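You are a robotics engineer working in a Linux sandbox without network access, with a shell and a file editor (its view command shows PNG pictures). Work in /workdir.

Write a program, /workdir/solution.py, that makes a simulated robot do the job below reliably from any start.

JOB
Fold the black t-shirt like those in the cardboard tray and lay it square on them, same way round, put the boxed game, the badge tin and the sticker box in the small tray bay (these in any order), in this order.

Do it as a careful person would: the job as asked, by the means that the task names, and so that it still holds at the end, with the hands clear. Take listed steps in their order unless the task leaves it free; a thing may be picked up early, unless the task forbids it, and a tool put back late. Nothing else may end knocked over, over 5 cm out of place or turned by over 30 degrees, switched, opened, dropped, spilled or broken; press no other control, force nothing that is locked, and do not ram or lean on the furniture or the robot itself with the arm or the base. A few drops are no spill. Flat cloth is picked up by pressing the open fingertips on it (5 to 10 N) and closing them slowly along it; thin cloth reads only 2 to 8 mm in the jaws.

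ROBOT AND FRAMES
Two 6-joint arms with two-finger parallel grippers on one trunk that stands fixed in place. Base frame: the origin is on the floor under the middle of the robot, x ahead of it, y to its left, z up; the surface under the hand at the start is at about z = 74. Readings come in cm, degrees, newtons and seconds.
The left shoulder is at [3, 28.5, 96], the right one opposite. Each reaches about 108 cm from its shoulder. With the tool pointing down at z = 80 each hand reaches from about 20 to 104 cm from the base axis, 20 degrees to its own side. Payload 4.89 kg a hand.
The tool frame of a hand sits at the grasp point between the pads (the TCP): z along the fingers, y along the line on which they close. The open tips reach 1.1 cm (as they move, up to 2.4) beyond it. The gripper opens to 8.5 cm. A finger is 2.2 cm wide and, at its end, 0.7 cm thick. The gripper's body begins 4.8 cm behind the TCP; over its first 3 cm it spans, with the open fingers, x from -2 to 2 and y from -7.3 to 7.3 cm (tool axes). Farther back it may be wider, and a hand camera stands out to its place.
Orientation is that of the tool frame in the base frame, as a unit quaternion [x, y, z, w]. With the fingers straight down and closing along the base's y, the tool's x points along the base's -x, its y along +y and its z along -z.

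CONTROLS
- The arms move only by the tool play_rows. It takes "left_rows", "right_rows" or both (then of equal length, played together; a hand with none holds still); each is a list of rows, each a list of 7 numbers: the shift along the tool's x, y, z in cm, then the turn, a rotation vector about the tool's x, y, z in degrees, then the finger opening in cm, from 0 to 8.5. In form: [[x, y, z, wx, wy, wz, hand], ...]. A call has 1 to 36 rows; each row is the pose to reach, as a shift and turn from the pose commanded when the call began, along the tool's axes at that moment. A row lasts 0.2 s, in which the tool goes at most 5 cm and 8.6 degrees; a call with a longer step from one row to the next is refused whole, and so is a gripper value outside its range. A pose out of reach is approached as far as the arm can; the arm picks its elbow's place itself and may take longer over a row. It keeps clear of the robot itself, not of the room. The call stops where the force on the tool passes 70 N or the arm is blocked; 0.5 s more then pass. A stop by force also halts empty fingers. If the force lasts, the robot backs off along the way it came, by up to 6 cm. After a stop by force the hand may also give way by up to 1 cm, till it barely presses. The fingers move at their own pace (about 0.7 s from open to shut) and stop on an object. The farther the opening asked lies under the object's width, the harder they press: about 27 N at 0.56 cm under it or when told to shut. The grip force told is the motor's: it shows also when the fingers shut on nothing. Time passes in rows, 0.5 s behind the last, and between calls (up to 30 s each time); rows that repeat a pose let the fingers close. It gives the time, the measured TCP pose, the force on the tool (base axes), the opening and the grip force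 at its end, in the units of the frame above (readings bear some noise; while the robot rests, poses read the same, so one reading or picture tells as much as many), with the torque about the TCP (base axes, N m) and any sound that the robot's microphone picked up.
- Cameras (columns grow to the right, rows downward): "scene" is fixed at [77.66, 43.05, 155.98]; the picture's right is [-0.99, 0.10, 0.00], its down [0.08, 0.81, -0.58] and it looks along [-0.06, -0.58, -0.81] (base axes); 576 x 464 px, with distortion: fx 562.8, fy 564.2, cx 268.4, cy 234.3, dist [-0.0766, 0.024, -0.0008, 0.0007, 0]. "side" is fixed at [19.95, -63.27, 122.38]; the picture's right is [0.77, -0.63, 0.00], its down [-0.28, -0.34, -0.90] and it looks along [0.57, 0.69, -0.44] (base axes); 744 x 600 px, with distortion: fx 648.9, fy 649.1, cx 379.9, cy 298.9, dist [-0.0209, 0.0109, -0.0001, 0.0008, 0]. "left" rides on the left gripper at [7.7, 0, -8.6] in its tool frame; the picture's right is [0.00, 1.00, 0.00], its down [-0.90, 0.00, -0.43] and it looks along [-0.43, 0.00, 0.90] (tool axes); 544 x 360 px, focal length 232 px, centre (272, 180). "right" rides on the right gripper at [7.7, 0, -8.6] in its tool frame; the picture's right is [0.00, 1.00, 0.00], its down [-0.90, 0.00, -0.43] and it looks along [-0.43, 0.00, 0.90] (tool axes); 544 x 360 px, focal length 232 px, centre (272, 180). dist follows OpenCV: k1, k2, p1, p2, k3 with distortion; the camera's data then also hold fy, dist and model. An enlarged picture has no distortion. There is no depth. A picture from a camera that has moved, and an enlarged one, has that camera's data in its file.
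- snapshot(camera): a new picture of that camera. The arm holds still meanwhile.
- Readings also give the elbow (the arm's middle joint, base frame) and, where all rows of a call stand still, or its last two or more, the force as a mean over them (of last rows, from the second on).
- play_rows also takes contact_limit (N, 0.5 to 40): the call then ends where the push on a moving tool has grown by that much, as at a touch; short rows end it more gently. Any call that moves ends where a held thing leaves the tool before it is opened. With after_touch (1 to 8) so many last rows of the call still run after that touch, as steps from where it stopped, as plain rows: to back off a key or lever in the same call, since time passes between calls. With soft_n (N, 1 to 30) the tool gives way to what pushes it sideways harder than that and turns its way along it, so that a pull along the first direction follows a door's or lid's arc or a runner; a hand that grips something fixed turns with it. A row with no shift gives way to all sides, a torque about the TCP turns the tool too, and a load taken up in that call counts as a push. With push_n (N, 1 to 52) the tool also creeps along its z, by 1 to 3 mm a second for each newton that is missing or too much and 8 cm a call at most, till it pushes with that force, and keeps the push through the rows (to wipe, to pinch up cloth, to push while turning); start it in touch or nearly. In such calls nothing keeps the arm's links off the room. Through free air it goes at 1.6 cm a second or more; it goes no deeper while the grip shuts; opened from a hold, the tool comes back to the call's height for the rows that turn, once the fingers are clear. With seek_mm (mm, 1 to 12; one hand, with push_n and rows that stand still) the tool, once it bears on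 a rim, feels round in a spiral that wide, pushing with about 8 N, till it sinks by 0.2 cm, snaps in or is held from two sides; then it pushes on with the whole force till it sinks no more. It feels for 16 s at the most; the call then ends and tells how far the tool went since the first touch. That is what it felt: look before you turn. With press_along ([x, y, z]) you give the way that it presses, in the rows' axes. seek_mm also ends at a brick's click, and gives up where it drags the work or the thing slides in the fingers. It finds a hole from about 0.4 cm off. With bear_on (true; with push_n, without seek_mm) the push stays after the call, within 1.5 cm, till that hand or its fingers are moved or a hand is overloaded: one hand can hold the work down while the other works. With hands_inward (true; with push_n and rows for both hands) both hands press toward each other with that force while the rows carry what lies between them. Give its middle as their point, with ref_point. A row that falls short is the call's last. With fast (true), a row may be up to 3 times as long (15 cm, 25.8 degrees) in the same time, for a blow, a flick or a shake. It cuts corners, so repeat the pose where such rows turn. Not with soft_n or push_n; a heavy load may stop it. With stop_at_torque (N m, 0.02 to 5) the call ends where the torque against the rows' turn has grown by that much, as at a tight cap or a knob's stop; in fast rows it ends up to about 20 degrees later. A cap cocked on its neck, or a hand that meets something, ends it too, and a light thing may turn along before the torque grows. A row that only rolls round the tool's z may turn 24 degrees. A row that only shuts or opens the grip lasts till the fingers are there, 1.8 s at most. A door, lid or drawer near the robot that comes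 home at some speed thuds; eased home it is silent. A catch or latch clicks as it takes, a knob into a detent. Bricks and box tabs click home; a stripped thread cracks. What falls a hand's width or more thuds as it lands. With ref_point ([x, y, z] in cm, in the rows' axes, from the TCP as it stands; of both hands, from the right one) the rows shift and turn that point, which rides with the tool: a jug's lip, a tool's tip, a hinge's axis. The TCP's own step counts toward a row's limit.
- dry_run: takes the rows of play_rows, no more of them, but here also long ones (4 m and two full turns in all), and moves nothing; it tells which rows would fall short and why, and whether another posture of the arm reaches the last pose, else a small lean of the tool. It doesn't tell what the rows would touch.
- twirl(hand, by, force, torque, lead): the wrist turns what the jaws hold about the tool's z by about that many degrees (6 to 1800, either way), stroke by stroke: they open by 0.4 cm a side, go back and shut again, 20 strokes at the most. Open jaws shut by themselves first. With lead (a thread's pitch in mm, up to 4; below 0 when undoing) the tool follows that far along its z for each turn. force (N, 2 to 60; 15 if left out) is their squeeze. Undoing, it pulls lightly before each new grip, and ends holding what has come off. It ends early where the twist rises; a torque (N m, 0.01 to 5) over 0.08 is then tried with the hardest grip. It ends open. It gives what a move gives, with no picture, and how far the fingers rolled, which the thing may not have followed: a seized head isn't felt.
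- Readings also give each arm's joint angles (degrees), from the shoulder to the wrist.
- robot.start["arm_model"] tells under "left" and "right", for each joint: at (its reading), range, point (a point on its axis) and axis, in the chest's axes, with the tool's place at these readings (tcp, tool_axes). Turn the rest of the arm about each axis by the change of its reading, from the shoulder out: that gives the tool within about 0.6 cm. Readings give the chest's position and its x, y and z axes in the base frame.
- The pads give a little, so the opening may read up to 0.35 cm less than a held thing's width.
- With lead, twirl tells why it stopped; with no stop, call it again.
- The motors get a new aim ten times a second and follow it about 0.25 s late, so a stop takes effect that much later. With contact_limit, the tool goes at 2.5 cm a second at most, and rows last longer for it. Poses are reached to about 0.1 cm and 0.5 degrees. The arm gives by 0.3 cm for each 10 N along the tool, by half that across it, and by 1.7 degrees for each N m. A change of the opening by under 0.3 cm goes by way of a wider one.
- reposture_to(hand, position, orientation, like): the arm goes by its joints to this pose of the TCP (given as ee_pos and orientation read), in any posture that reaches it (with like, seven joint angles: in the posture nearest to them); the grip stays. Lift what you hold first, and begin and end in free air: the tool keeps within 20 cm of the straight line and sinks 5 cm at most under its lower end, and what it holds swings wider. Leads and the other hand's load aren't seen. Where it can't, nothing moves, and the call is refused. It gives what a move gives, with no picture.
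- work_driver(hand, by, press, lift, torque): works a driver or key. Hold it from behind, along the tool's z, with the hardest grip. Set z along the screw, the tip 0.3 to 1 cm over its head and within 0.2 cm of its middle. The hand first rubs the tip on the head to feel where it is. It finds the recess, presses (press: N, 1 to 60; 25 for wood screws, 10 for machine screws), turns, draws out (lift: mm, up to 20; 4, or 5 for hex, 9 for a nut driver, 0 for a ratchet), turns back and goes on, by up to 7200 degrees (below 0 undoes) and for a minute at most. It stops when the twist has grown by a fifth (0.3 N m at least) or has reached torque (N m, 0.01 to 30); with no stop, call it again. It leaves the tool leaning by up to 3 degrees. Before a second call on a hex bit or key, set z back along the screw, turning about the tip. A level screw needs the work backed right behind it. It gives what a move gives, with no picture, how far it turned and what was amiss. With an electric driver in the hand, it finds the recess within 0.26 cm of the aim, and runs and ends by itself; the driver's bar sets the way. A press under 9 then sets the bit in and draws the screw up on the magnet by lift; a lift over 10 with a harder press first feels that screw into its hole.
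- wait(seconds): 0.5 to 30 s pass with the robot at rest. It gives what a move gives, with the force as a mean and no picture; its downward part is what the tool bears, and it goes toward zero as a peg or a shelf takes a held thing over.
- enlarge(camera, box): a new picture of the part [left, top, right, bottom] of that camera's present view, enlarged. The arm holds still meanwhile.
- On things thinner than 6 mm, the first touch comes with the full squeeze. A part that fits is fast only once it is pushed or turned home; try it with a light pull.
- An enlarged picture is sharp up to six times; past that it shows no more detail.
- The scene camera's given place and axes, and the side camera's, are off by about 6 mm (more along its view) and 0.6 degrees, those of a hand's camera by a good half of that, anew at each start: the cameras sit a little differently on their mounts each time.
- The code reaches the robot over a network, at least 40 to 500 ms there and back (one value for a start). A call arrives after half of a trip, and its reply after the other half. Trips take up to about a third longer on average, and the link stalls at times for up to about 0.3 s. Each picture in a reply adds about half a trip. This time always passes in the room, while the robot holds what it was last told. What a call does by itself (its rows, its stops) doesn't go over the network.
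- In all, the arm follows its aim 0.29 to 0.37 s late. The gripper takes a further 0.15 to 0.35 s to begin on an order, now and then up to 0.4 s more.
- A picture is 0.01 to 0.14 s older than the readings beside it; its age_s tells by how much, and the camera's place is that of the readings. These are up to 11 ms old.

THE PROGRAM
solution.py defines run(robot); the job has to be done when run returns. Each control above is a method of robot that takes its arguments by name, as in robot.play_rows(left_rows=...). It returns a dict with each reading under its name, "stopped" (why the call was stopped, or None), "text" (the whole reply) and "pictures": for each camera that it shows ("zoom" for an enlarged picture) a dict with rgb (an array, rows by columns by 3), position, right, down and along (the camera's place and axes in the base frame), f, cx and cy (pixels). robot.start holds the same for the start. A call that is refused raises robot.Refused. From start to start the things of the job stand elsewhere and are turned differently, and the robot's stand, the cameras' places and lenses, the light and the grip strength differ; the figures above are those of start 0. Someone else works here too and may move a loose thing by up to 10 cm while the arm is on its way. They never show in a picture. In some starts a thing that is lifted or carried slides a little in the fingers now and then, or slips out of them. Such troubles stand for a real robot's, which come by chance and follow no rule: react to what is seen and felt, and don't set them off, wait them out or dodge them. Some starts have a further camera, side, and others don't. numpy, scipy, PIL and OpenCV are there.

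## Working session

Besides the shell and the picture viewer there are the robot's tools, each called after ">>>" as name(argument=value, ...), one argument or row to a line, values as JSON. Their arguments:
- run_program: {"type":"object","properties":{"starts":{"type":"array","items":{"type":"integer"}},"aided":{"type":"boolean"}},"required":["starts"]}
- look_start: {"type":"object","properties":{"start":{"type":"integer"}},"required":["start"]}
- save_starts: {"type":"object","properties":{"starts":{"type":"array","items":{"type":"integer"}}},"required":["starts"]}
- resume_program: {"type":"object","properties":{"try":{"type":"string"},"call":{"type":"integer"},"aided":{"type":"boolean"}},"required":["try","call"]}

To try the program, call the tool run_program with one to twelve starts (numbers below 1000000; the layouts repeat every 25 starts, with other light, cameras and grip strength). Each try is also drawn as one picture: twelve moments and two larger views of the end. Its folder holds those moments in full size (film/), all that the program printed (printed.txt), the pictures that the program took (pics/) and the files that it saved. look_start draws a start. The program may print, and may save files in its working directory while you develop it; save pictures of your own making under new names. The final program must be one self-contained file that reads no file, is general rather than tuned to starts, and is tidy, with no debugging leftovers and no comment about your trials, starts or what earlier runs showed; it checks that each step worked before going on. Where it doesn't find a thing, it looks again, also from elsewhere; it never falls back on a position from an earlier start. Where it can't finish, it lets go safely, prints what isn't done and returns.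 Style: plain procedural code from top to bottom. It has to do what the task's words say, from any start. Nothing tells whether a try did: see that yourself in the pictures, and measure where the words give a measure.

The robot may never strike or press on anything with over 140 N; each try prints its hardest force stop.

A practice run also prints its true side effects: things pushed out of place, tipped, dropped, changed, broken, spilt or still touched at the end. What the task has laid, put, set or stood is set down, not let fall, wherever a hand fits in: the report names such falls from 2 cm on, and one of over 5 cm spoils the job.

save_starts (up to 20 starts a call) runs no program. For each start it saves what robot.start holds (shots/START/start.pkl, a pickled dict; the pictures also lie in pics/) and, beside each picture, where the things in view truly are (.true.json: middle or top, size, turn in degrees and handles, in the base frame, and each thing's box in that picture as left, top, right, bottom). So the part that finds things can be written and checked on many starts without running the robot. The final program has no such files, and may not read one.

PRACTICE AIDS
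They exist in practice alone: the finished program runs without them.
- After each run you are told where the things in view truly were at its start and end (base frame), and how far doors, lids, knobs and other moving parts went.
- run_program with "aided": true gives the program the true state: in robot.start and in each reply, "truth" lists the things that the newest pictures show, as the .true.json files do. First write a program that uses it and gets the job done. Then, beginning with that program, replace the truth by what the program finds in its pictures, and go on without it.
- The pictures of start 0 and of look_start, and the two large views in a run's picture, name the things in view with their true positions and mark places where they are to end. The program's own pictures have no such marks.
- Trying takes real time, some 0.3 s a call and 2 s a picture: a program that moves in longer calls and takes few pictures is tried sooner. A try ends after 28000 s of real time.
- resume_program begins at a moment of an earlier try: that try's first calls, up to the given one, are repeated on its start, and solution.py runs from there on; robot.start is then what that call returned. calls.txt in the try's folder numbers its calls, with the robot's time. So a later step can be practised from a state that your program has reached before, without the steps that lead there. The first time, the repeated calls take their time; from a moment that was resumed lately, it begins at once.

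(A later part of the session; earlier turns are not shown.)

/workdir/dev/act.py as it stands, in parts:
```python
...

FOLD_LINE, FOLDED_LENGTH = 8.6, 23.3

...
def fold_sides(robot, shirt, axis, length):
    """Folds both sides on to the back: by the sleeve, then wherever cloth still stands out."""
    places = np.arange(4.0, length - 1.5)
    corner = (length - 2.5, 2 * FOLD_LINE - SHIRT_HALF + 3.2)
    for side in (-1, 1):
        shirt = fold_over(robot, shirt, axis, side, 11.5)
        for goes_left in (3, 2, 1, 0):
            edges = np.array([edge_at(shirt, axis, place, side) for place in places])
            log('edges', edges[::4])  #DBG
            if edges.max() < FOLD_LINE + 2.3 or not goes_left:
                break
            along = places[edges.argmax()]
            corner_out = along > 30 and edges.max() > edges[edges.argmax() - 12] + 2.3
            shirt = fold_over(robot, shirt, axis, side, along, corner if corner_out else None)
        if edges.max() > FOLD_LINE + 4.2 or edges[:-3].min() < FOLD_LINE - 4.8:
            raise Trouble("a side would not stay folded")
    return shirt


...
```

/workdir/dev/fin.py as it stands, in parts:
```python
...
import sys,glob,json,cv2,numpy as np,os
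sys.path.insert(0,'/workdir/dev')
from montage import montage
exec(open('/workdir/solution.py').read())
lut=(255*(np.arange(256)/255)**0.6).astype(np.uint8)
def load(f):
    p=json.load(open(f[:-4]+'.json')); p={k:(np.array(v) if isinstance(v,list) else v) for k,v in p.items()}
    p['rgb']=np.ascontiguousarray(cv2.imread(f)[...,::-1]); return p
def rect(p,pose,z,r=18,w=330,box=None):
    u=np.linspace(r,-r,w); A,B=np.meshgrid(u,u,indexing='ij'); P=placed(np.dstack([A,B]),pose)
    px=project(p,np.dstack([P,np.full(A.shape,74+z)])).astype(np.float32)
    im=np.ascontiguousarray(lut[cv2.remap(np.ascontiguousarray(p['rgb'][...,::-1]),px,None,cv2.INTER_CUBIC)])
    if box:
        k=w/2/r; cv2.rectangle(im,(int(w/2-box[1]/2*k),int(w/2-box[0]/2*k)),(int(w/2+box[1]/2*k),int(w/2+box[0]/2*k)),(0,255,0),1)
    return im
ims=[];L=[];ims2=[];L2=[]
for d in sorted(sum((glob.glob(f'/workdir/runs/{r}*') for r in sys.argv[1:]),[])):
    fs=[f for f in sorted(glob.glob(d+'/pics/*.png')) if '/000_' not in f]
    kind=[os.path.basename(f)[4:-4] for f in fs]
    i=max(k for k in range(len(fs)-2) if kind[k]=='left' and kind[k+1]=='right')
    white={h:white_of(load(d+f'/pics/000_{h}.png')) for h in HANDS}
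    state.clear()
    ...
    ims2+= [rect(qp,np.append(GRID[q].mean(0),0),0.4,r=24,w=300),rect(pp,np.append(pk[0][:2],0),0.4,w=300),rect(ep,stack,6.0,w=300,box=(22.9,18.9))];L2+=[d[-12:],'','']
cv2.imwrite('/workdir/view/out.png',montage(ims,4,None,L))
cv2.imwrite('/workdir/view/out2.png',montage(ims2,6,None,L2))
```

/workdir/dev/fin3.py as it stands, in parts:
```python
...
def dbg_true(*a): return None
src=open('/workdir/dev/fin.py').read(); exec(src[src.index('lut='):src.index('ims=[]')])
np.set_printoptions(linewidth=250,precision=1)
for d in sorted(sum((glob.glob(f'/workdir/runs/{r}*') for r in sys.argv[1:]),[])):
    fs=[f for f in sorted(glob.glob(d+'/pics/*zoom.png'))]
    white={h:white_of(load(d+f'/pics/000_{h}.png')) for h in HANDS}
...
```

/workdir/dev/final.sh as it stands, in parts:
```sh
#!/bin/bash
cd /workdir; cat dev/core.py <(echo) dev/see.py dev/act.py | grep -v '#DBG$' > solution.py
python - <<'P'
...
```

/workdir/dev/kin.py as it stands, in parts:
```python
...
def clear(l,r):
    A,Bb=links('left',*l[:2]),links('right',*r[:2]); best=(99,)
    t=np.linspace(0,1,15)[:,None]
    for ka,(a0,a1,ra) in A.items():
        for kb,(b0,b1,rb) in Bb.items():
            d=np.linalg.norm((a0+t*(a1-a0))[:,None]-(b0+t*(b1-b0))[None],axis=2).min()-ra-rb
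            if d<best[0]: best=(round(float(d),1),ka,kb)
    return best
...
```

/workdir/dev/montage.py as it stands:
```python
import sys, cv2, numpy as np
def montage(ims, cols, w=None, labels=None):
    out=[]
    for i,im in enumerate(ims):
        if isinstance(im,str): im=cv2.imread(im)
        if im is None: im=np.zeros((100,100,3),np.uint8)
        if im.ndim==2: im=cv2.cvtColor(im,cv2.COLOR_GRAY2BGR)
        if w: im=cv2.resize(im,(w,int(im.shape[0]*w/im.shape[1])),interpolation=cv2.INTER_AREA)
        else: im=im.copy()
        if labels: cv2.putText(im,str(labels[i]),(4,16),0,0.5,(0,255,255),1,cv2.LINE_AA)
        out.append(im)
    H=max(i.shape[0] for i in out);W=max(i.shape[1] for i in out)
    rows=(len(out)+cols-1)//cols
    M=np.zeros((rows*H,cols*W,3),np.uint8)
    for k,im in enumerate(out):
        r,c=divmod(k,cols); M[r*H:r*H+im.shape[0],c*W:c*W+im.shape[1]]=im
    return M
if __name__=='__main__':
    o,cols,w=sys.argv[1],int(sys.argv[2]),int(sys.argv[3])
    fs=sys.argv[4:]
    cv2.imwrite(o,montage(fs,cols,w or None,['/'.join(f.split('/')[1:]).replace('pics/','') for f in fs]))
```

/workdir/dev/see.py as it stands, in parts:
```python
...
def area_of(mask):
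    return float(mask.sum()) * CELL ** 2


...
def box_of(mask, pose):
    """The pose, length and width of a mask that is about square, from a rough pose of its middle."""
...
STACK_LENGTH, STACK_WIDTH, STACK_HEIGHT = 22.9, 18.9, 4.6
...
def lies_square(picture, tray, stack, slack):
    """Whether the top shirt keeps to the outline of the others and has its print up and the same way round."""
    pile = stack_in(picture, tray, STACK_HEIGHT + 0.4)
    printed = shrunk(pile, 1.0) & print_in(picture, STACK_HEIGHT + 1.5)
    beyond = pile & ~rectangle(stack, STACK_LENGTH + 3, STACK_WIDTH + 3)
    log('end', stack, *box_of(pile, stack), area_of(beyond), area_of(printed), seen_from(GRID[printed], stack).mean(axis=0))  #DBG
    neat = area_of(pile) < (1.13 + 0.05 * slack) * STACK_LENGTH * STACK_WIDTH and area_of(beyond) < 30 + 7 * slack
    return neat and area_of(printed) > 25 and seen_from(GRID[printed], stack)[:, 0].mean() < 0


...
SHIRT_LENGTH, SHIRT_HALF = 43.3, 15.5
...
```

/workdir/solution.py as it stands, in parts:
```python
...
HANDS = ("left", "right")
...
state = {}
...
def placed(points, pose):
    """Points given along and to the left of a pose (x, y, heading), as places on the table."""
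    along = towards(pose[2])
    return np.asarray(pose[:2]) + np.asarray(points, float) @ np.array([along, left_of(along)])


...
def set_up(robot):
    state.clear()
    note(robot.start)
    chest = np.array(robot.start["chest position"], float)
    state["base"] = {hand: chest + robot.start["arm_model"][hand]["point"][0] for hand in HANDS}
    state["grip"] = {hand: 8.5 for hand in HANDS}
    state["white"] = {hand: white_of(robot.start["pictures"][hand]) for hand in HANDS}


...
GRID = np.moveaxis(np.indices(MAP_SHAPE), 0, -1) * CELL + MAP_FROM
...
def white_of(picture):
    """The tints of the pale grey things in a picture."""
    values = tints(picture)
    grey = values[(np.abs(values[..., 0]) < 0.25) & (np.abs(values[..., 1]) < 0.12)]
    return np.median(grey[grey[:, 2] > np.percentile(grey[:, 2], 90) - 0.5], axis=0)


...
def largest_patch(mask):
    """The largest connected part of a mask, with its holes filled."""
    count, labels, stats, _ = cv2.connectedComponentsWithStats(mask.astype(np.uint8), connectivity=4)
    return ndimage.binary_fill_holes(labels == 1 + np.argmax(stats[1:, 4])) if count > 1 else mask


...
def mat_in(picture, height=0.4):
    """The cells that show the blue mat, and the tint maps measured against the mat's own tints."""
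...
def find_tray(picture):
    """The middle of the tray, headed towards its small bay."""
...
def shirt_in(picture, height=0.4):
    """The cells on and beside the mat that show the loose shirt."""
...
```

```bash
cd /workdir && cp solution.py dev/solution_027.py && python dev/fin.py 027 && python dev/fin3.py 027
```

```text
027_start700 packet 23.0 x 17.2 a380 | end 23.5 x 19.2 a415 off [0.7 0.3] turn 7 beyond 0
027_start702 packet 22.1 x 17.5 a357 | end 22.0 x 18.8 a397 off [-0.4 -0. ] turn -2 beyond 0
027_start703 packet 23.4 x 17.9 a394 | end 23.8 x 20.0 a448 off [ 0.6 -0.1] turn 1 beyond 0
027_start704 packet 21.0 x 17.9 a363 | end 22.4 x 19.4 a417 off [ 0.6 -0.1] turn -2 beyond 1
027_start705 packet 22.2 x 19.8 a410 | end 23.7 x 20.9 a472 off [-0.2  0.6] turn 4 beyond 8
027_start707 packet 22.1 x 16.5 a358 | end 23.8 x 18.8 a422 off [0.6 1.1] turn 2 beyond 1
027_start712 packet 21.7 x 17.5 a368 | end 21.9 x 19.1 a396 off [-0.3  0.2] turn 2 beyond 0
027_start713 packet 22.9 x 19.0 a408 | end 22.3 x 20.9 a451 off [ 0.2 -0.3] turn 5 beyond 1
027_start715 packet 22.6 x 18.6 a404 | end 22.6 x 23.3 a482 off [0.6 0.3] turn -5 beyond 27
027_start716 packet 21.1 x 18.7 a382 | end 22.3 x 20.8 a435 off [-0.1 -0. ] turn 4 beyond 1
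027_start721 packet 22.9 x 17.4 a377 | end 24.2 x 19.9 a446 off [ 0.2 -0.5] turn -4 beyond 2
027_start724 packet 21.7 x 18.4 a382 | end 22.2 x 19.7 a418 off [ 0.4 -0.4] turn -2 beyond 1
700 071 700 [8.  8.  7.7 7.2 6.9 6.6 7.4 7.5 7.8 7.6] [ 8.6  8.8  8.6  7.8 10.9 13.2 14.9 15.3 12.2  9.5]
700 081 639 [8.  8.  7.7 7.2 6.9 6.6 7.1 7.3 7.3 7.4] [8.6 8.8 8.6 7.8 7.4 8.7 9.1 9.5 9.9 9.9]
702 087 705 [8.5 8.4 8.4 8.2 8.3 8.2 8.4 8.1 7.9 7.9] [8.9 8.7 8.6 8.2 7.8 7.9 7.7 7.6 7.5 7.5]
703 072 695 [8.9 8.  8.1 7.3 6.6 5.9 6.1 6.2 6.2 6.1] [ 9.3  8.9  8.6  8.6  8.1 10.  12.7 13.9 12.4 10.5]
703 084 638 [8.9 8.  8.1 7.3 6.6 6.2 6.3 6.2 6.2 6.1] [9.3 8.9 8.8 8.6 8.3 7.7 6.9 6.7 6.2 5.8]
704 132 724 [8.5 8.3 8.4 8.2 8.1 7.6 7.4 7.5 7.7 7.7] [ 8.1  9.1  9.   8.7  8.3  9.  11.7 13.1 11.7 10.9]
704 142 686 [8.5 8.6 8.4 8.2 8.1 7.6 7.4 7.5 7.7 7.7] [8.1 9.1 9.  8.7 8.6 8.3 7.5 7.4 7.4 7.6]
705 062 825 [9.6 9.9 9.6 9.5 9.2 8.9 8.7 8.7 8.6 8.6] [ 9.3 10.   9.3  8.9 10.9 13.  14.7 15.7 14.5 11.3]
705 073 765 [9.6 9.9 9.6 9.5 9.2 8.9 8.7 8.7 8.4 8.4] [ 9.3 10.   9.3  8.9  8.4  9.2  9.7  9.7  9.8  9.3]
707 070 663 [7.8 7.7 7.9 7.6 6.9 6.3 5.5 5.1 5.  4.6] [ 8.9  8.8  8.4  8.1  7.6  7.7 10.7 11.9 10.7 10.1]
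707 081 623 [8.1 7.7 7.9 7.6 6.9 6.3 5.6 5.1 5.  4.8] [8.8 8.8 8.4 8.1 7.6 7.2 6.6 6.4 6.4 6.3]
712 070 750 [8.1 8.1 8.1 7.9 8.2 8.5 9.  9.  9.  9. ] [ 8.8  8.8  8.8  8.5  8.2  9.4 11.9 13.6 12.9 11.4]
712 082 706 [8.1 8.1 8.1 7.9 8.2 8.7 9.  9.  9.  9. ] [8.8 8.8 8.8 8.5 8.5 8.2 7.7 7.7 7.9 7.9]
713 071 793 [10.3 10.   9.5  8.9  9.4  9.8  9.6  9.5  9.6  6.5] [ 9.1  9.2  8.9  8.5  8.8 10.6 13.1 14.2 14.6 13.3]
713 081 734 [10.3 10.   9.5  8.9  9.4 10.   9.6  9.5  9.3  6.3] [9.1 9.2 8.9 8.7 8.3 7.8 7.8 7.3 6.9 7.1]
715 075 764 [9.1 9.1 8.9 8.7 8.6 8.9 9.1 9.2 9.1 9. ] [ 8.8  8.6  8.3  8.   9.1 11.6 14.1 14.5 13.6 12.4]
715 086 690 [9.1 9.1 8.9 8.7 8.6 8.9 9.1 9.  8.9 8.9] [8.8 8.6 8.5 8.2 7.4 6.8 6.  6.  6.3 6.3]
716 075 734 [9.5 9.4 9.1 8.7 8.4 8.4 8.7 8.6 8.5 8.4] [8.7 8.7 8.6 8.5 8.6 8.8 9.  9.1 9.2 9.1]
721 073 770 [ 9.4  9.8 10.   9.4  9.2  8.7  8.4  8.3  8.1  8. ] [ 9.   8.4  8.9  9.3  9.4 10.  10.  10.2 10.3 10.4]
721 138 763 [14.4 13.6 13.2 12.1 12.  12.2 12.6 12.6 13.6 13.8] [ 3.3  2.9  3.9  8.5 11.2 10.1  1.8  0.   0.   0. ]
721 169 846 [14.4 10.3  9.2  9.4  9.2  9.2 10.6 11.4 13.1 13.5] [ 7.3 10.2 15.4 17.  17.9 16.7  0.   0.   0.   0. ]
721 220 721 [8.  8.1 7.9 8.3 8.  7.8 7.1 6.5 6.1 5.6] [ 7.9  8.1  8.   8.1  8.6 11.2 14.1 16.  11.8  8.4]
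721 230 682 [8.  8.1 7.9 8.3 8.  7.8 7.1 6.5 6.1 5.8] [7.9 8.1 8.2 8.3 9.  9.1 9.1 9.7 8.4 7.8]
724 073 741 [7.8 8.  8.2 8.2 8.3 8.3 8.3 8.  7.8 7.7] [ 8.7  8.9  8.9  8.6  8.7  8.7  9.4 10.8 11.8 11.5]
724 085 725 [7.8 8.1 8.1 8.2 8.3 8.3 8.3 8.  7.8 7.7] [8.7 8.9 8.9 8.8 8.8 9.  8.9 8.8 8.2 8.1]
```

View /workdir/view/out2.png

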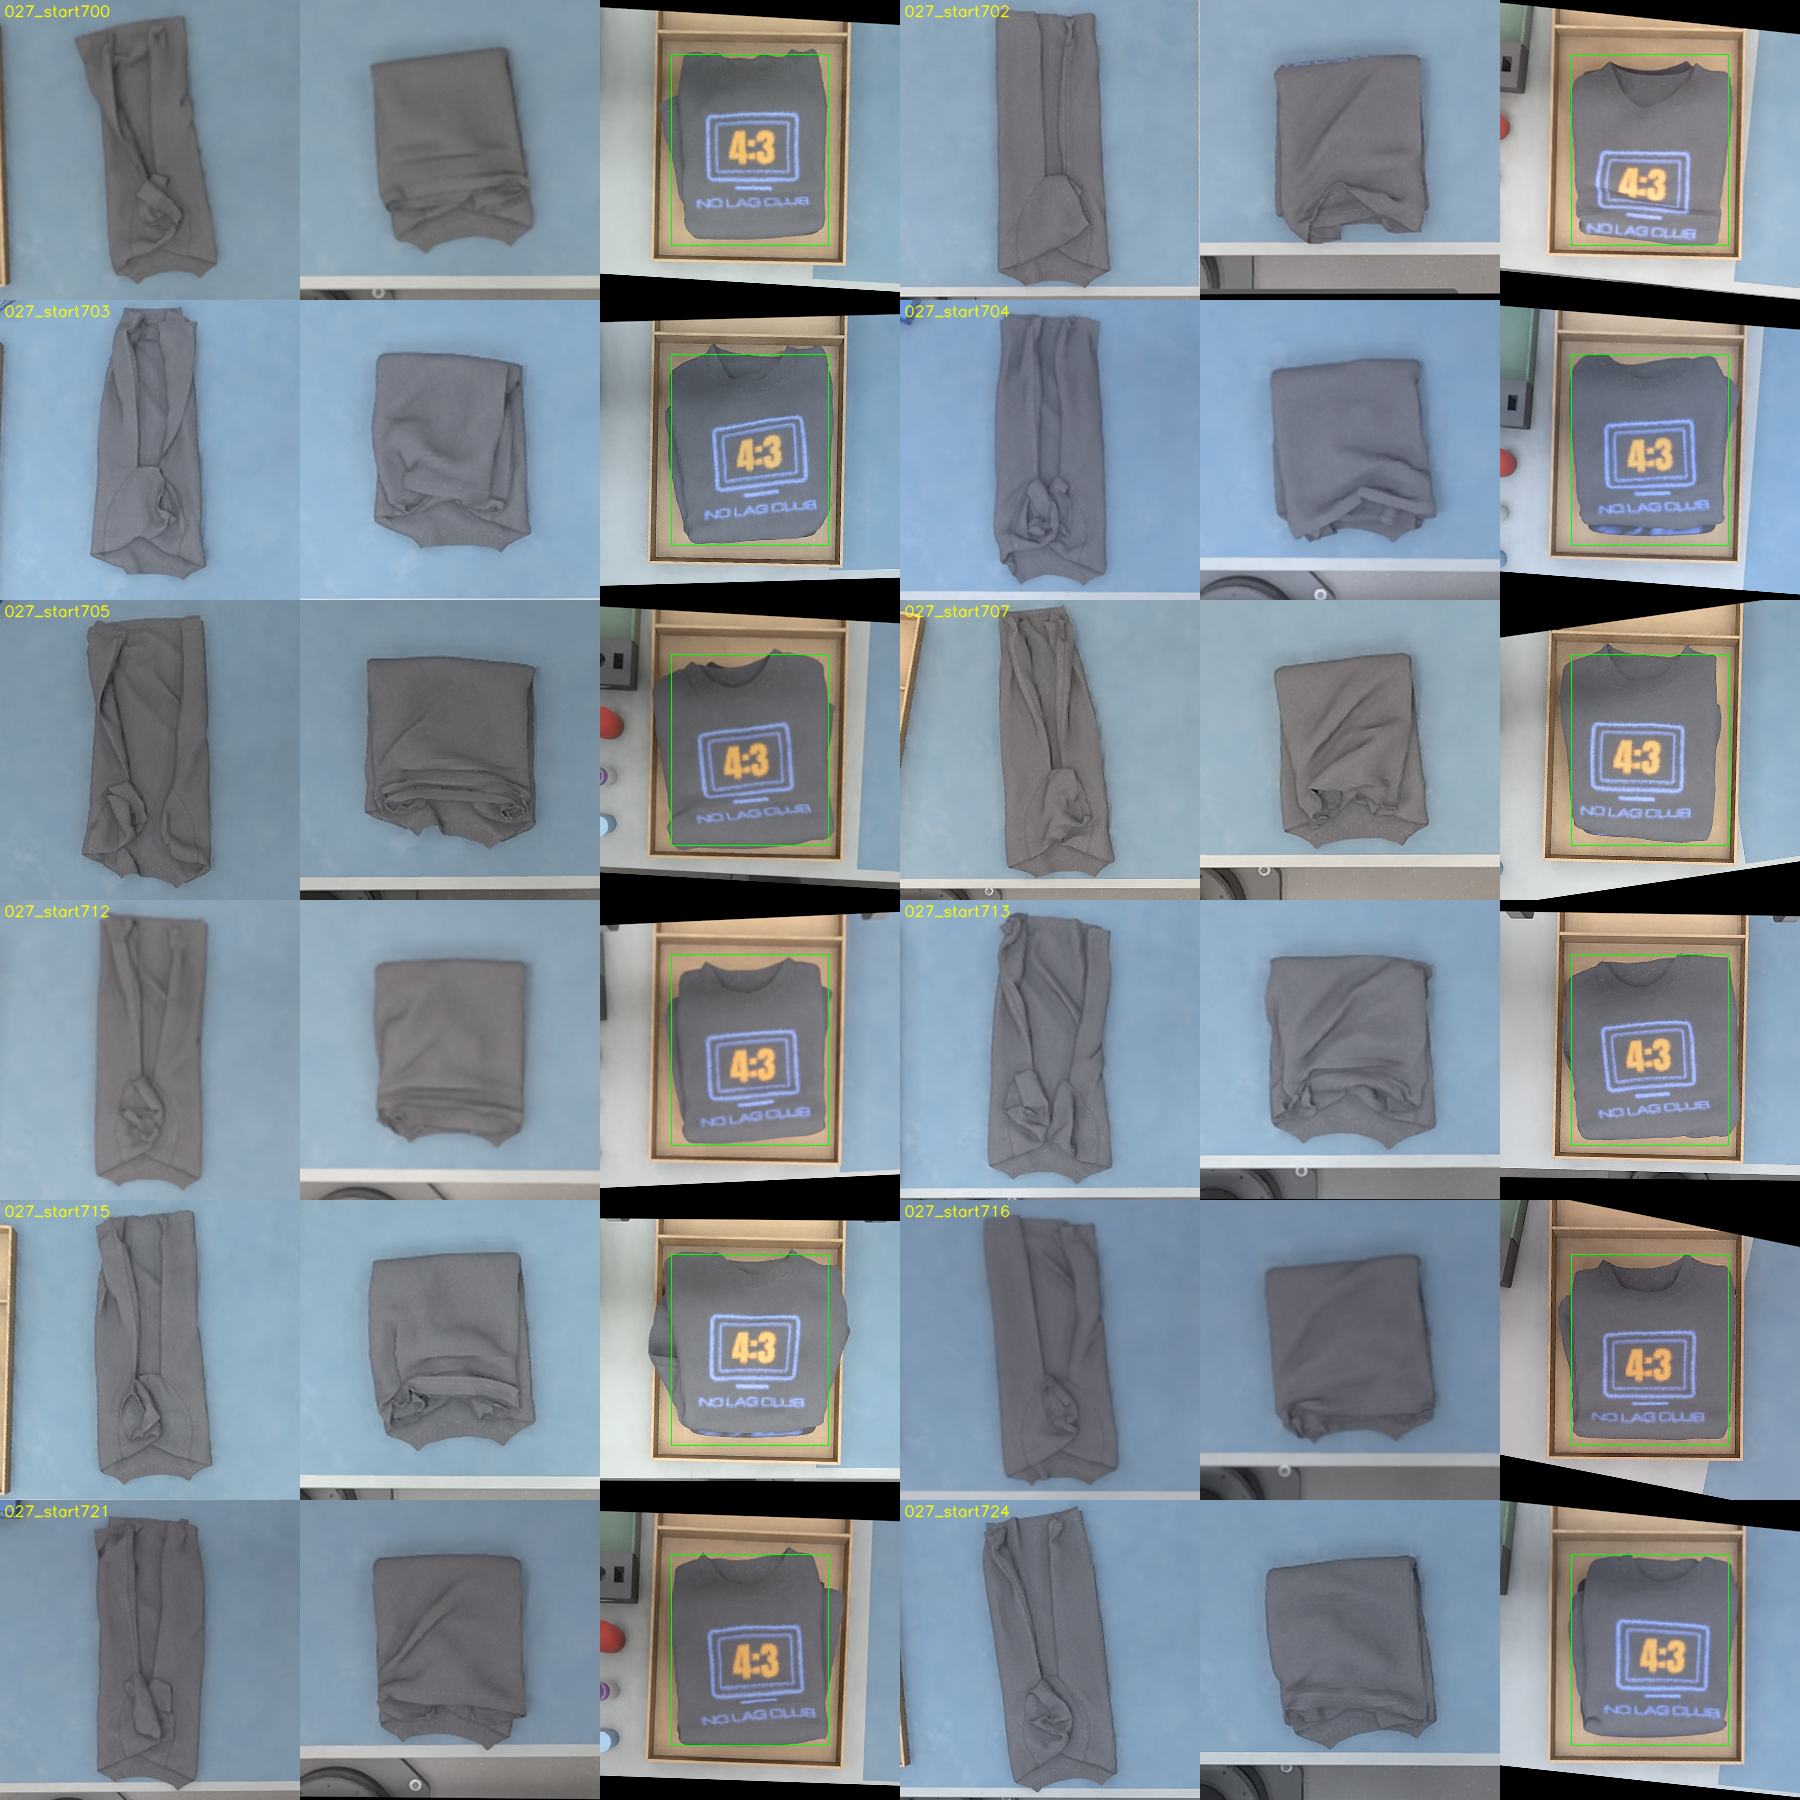

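```bash
cd /workdir && cat > dev/fin4.py <<'E'
# fin4.py cols w dir:from:to ... : rectified views of the zoom pictures in a range
import sys,glob,json,cv2,numpy as np,os,re
sys.path.insert(0,'/workdir/dev')
from montage import montage
exec(open('/workdir/solution.py').read())
src=open('/workdir/dev/fin.py').read(); exec(src[src.index('lut='):src.index('ims=[]')])
cols,w=int(sys.argv[1]),int(sys.argv[2]); ims=[];L=[]
for a in sys.argv[3:]:
    d,lo,hi=a.split(':'); d='/workdir/runs/'+d
    fs=sorted(glob.glob(d+'/pics/*zoom.png'))
    white={h:white_of(load(d+f'/pics/000_{h}.png')) for h in HANDS}
    state.clear(); state['tray']=find_tray(dict(load(fs[1]),white=white['left']))
    if state['tray'] is None: del state['tray']; state['tray']=find_tray(dict(load(fs[2]),white=white['left']))
    mp=dict(load(fs[0]),white=white['right']); state['mat']=np.percentile(GRID[largest_patch(mat_in(mp)[0])],[0.4,99.6],axis=0)
    for f in fs:
        if not int(lo)<=int(f[-12:-9])<=int(hi): continue
        p=dict(load(f),white=white['right']); z=p['position'][2]-74
        if z>66:
            s=shirt_in(p)
            if s is None: continue
            c=(GRID[s].min(0)+GRID[s].max(0))/2; im=rect(p,np.append(c,0),0.4,r=max(16,np.ptp(GRID[s],axis=0).max()/2+2),w=w)
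        elif z<50 and '_right' in sorted(glob.glob(d+'/pics/*.png'))[sorted(glob.glob(d+'/pics/*.png')).index(f)-1]: im=rect(p,np.append(placed((-6,0),state['tray']),state['tray'][2]),6,w=w,box=(22.9,18.9))
        else: continue
        g=im.astype(np.float32); im=np.clip(g+1.2*(g-cv2.GaussianBlur(g,(0,0),5)),0,255).astype(np.uint8)
        ims.append(im);L.append(d[-3:]+f[-13:-9])
cv2.imwrite('/workdir/view/out.png',montage(ims,cols,None,L))
E
python dev/fin4.py 6 310 027_start715:45:118 027_start713:45:113 026_start604:45:113 027_start721:45:108
```

```text
(no output)
```

View /workdir/view/out.png

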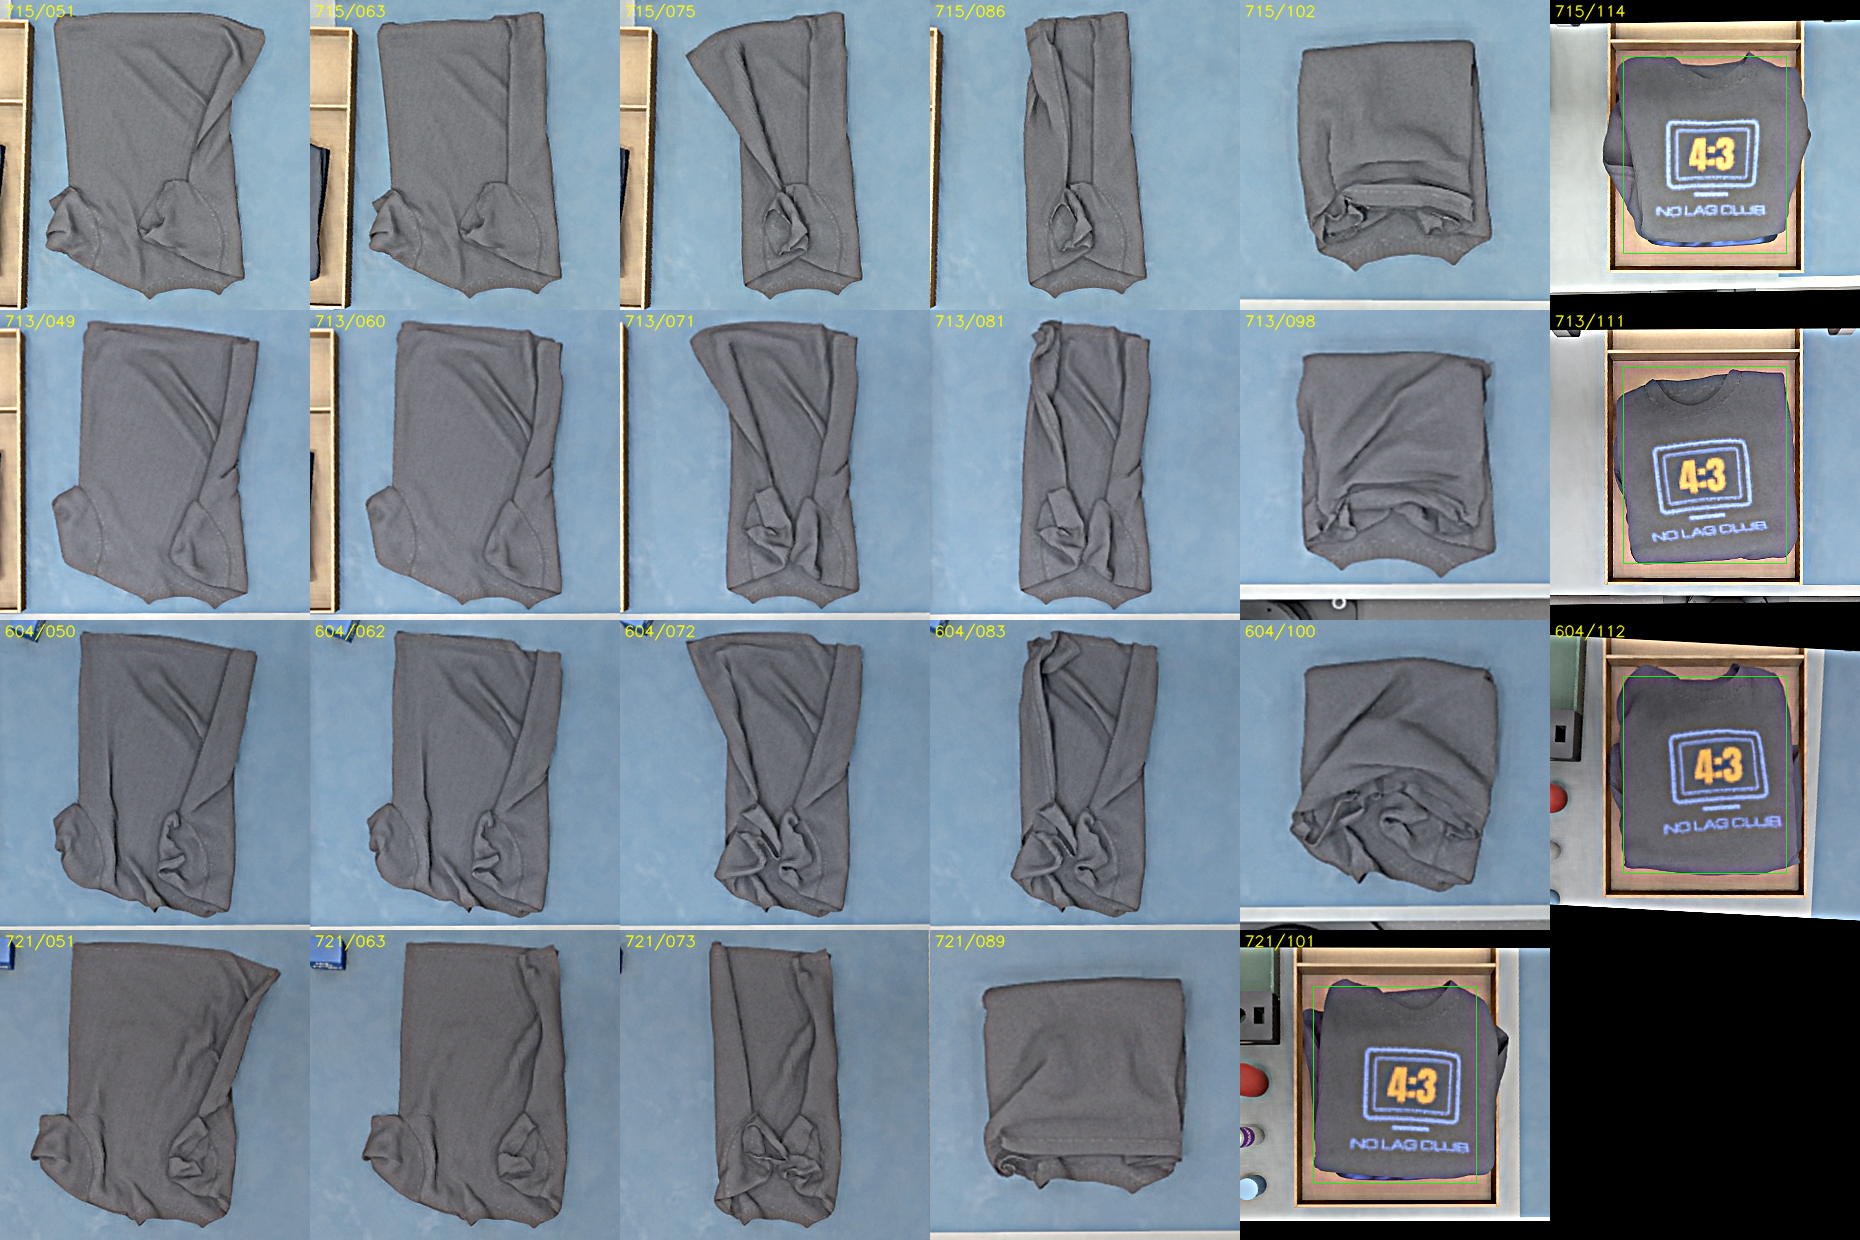

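```bash
cd /workdir && python - <<'E'
def sub(f,a,b):
    s=open(f).read(); assert s.count(a)==1,(a,s.count(a)); open(f,'w').write(s.replace(a,b))
sub('dev/see.py','''    neat = area_of(pile) < (1.13 + 0.05 * slack) * STACK_LENGTH * STACK_WIDTH and area_of(beyond) < 30 + 7 * slack
''','''    _, length, width = box_of(pile, stack)
    neat = max(length - STACK_LENGTH, width - STACK_WIDTH) < 2.6 + 0.7 * slack and area_of(beyond) < 18 + 10 * slack
''')
sub('dev/act.py','FOLD_LINE, FOLDED_LENGTH = 8.6, 23.3','FOLD_LINE, FOLDED_LENGTH = 8.35, 23.3')
sub('dev/act.py','2 * FOLD_LINE - SHIRT_HALF + 3.2','2 * FOLD_LINE - SHIRT_HALF + 3.7')
sub('dev/act.py','edges.max() < FOLD_LINE + 2.3 or','edges.max() < FOLD_LINE + 2.5 or')
sub('dev/act.py','edges.max() > FOLD_LINE + 4.2 or edges[:-3].min() < FOLD_LINE - 4.8','edges.max() > FOLD_LINE + 4.5 or edges[:-3].min() < FOLD_LINE - 4.5')
E
dev/final.sh; diff dev/solution_027.py solution.py; for d in runs/02[67]*; do echo -n "${d: -3}:$(grep -c wait $d/calls.txt) "; done
```

```text
1328 lines; long: [] dbg: [] 3 blanks: 0
unused top: ['run']
fold_shirt unused set() missing {'trouble'} shadows set()
run unused set() missing {'trouble'} shadows set()
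475c475,476
<     neat = area_of(pile) < (1.13 + 0.05 * slack) * STACK_LENGTH * STACK_WIDTH and area_of(beyond) < 30 + 7 * slack
---
>     _, length, width = box_of(pile, stack)
>     neat = max(length - STACK_LENGTH, width - STACK_WIDTH) < 2.6 + 0.7 * slack and area_of(beyond) < 18 + 10 * slack
953c954
< FOLD_LINE, FOLDED_LENGTH = 8.6, 23.3
---
> FOLD_LINE, FOLDED_LENGTH = 8.35, 23.3
980c981
<     corner = (length - 2.5, 2 * FOLD_LINE - SHIRT_HALF + 3.2)
---
>     corner = (length - 2.5, 2 * FOLD_LINE - SHIRT_HALF + 3.7)
985c986
<             if edges.max() < FOLD_LINE + 2.3 or not goes_left:
---
>             if edges.max() < FOLD_LINE + 2.5 or not goes_left:
990c991
<         if edges.max() > FOLD_LINE + 4.2 or edges[:-3].min() < FOLD_LINE - 4.8:
---
>         if edges.max() > FOLD_LINE + 4.5 or edges[:-3].min() < FOLD_LINE - 4.5:
601:6 604:6 606:6 608:6 609:6 610:6 611:6 614:6 617:6 620:6 622:6 623:6 700:6 702:6 703:7 704:6 705:6 707:7 712:6 713:6 715:6 716:6 721:7 724:6 
```

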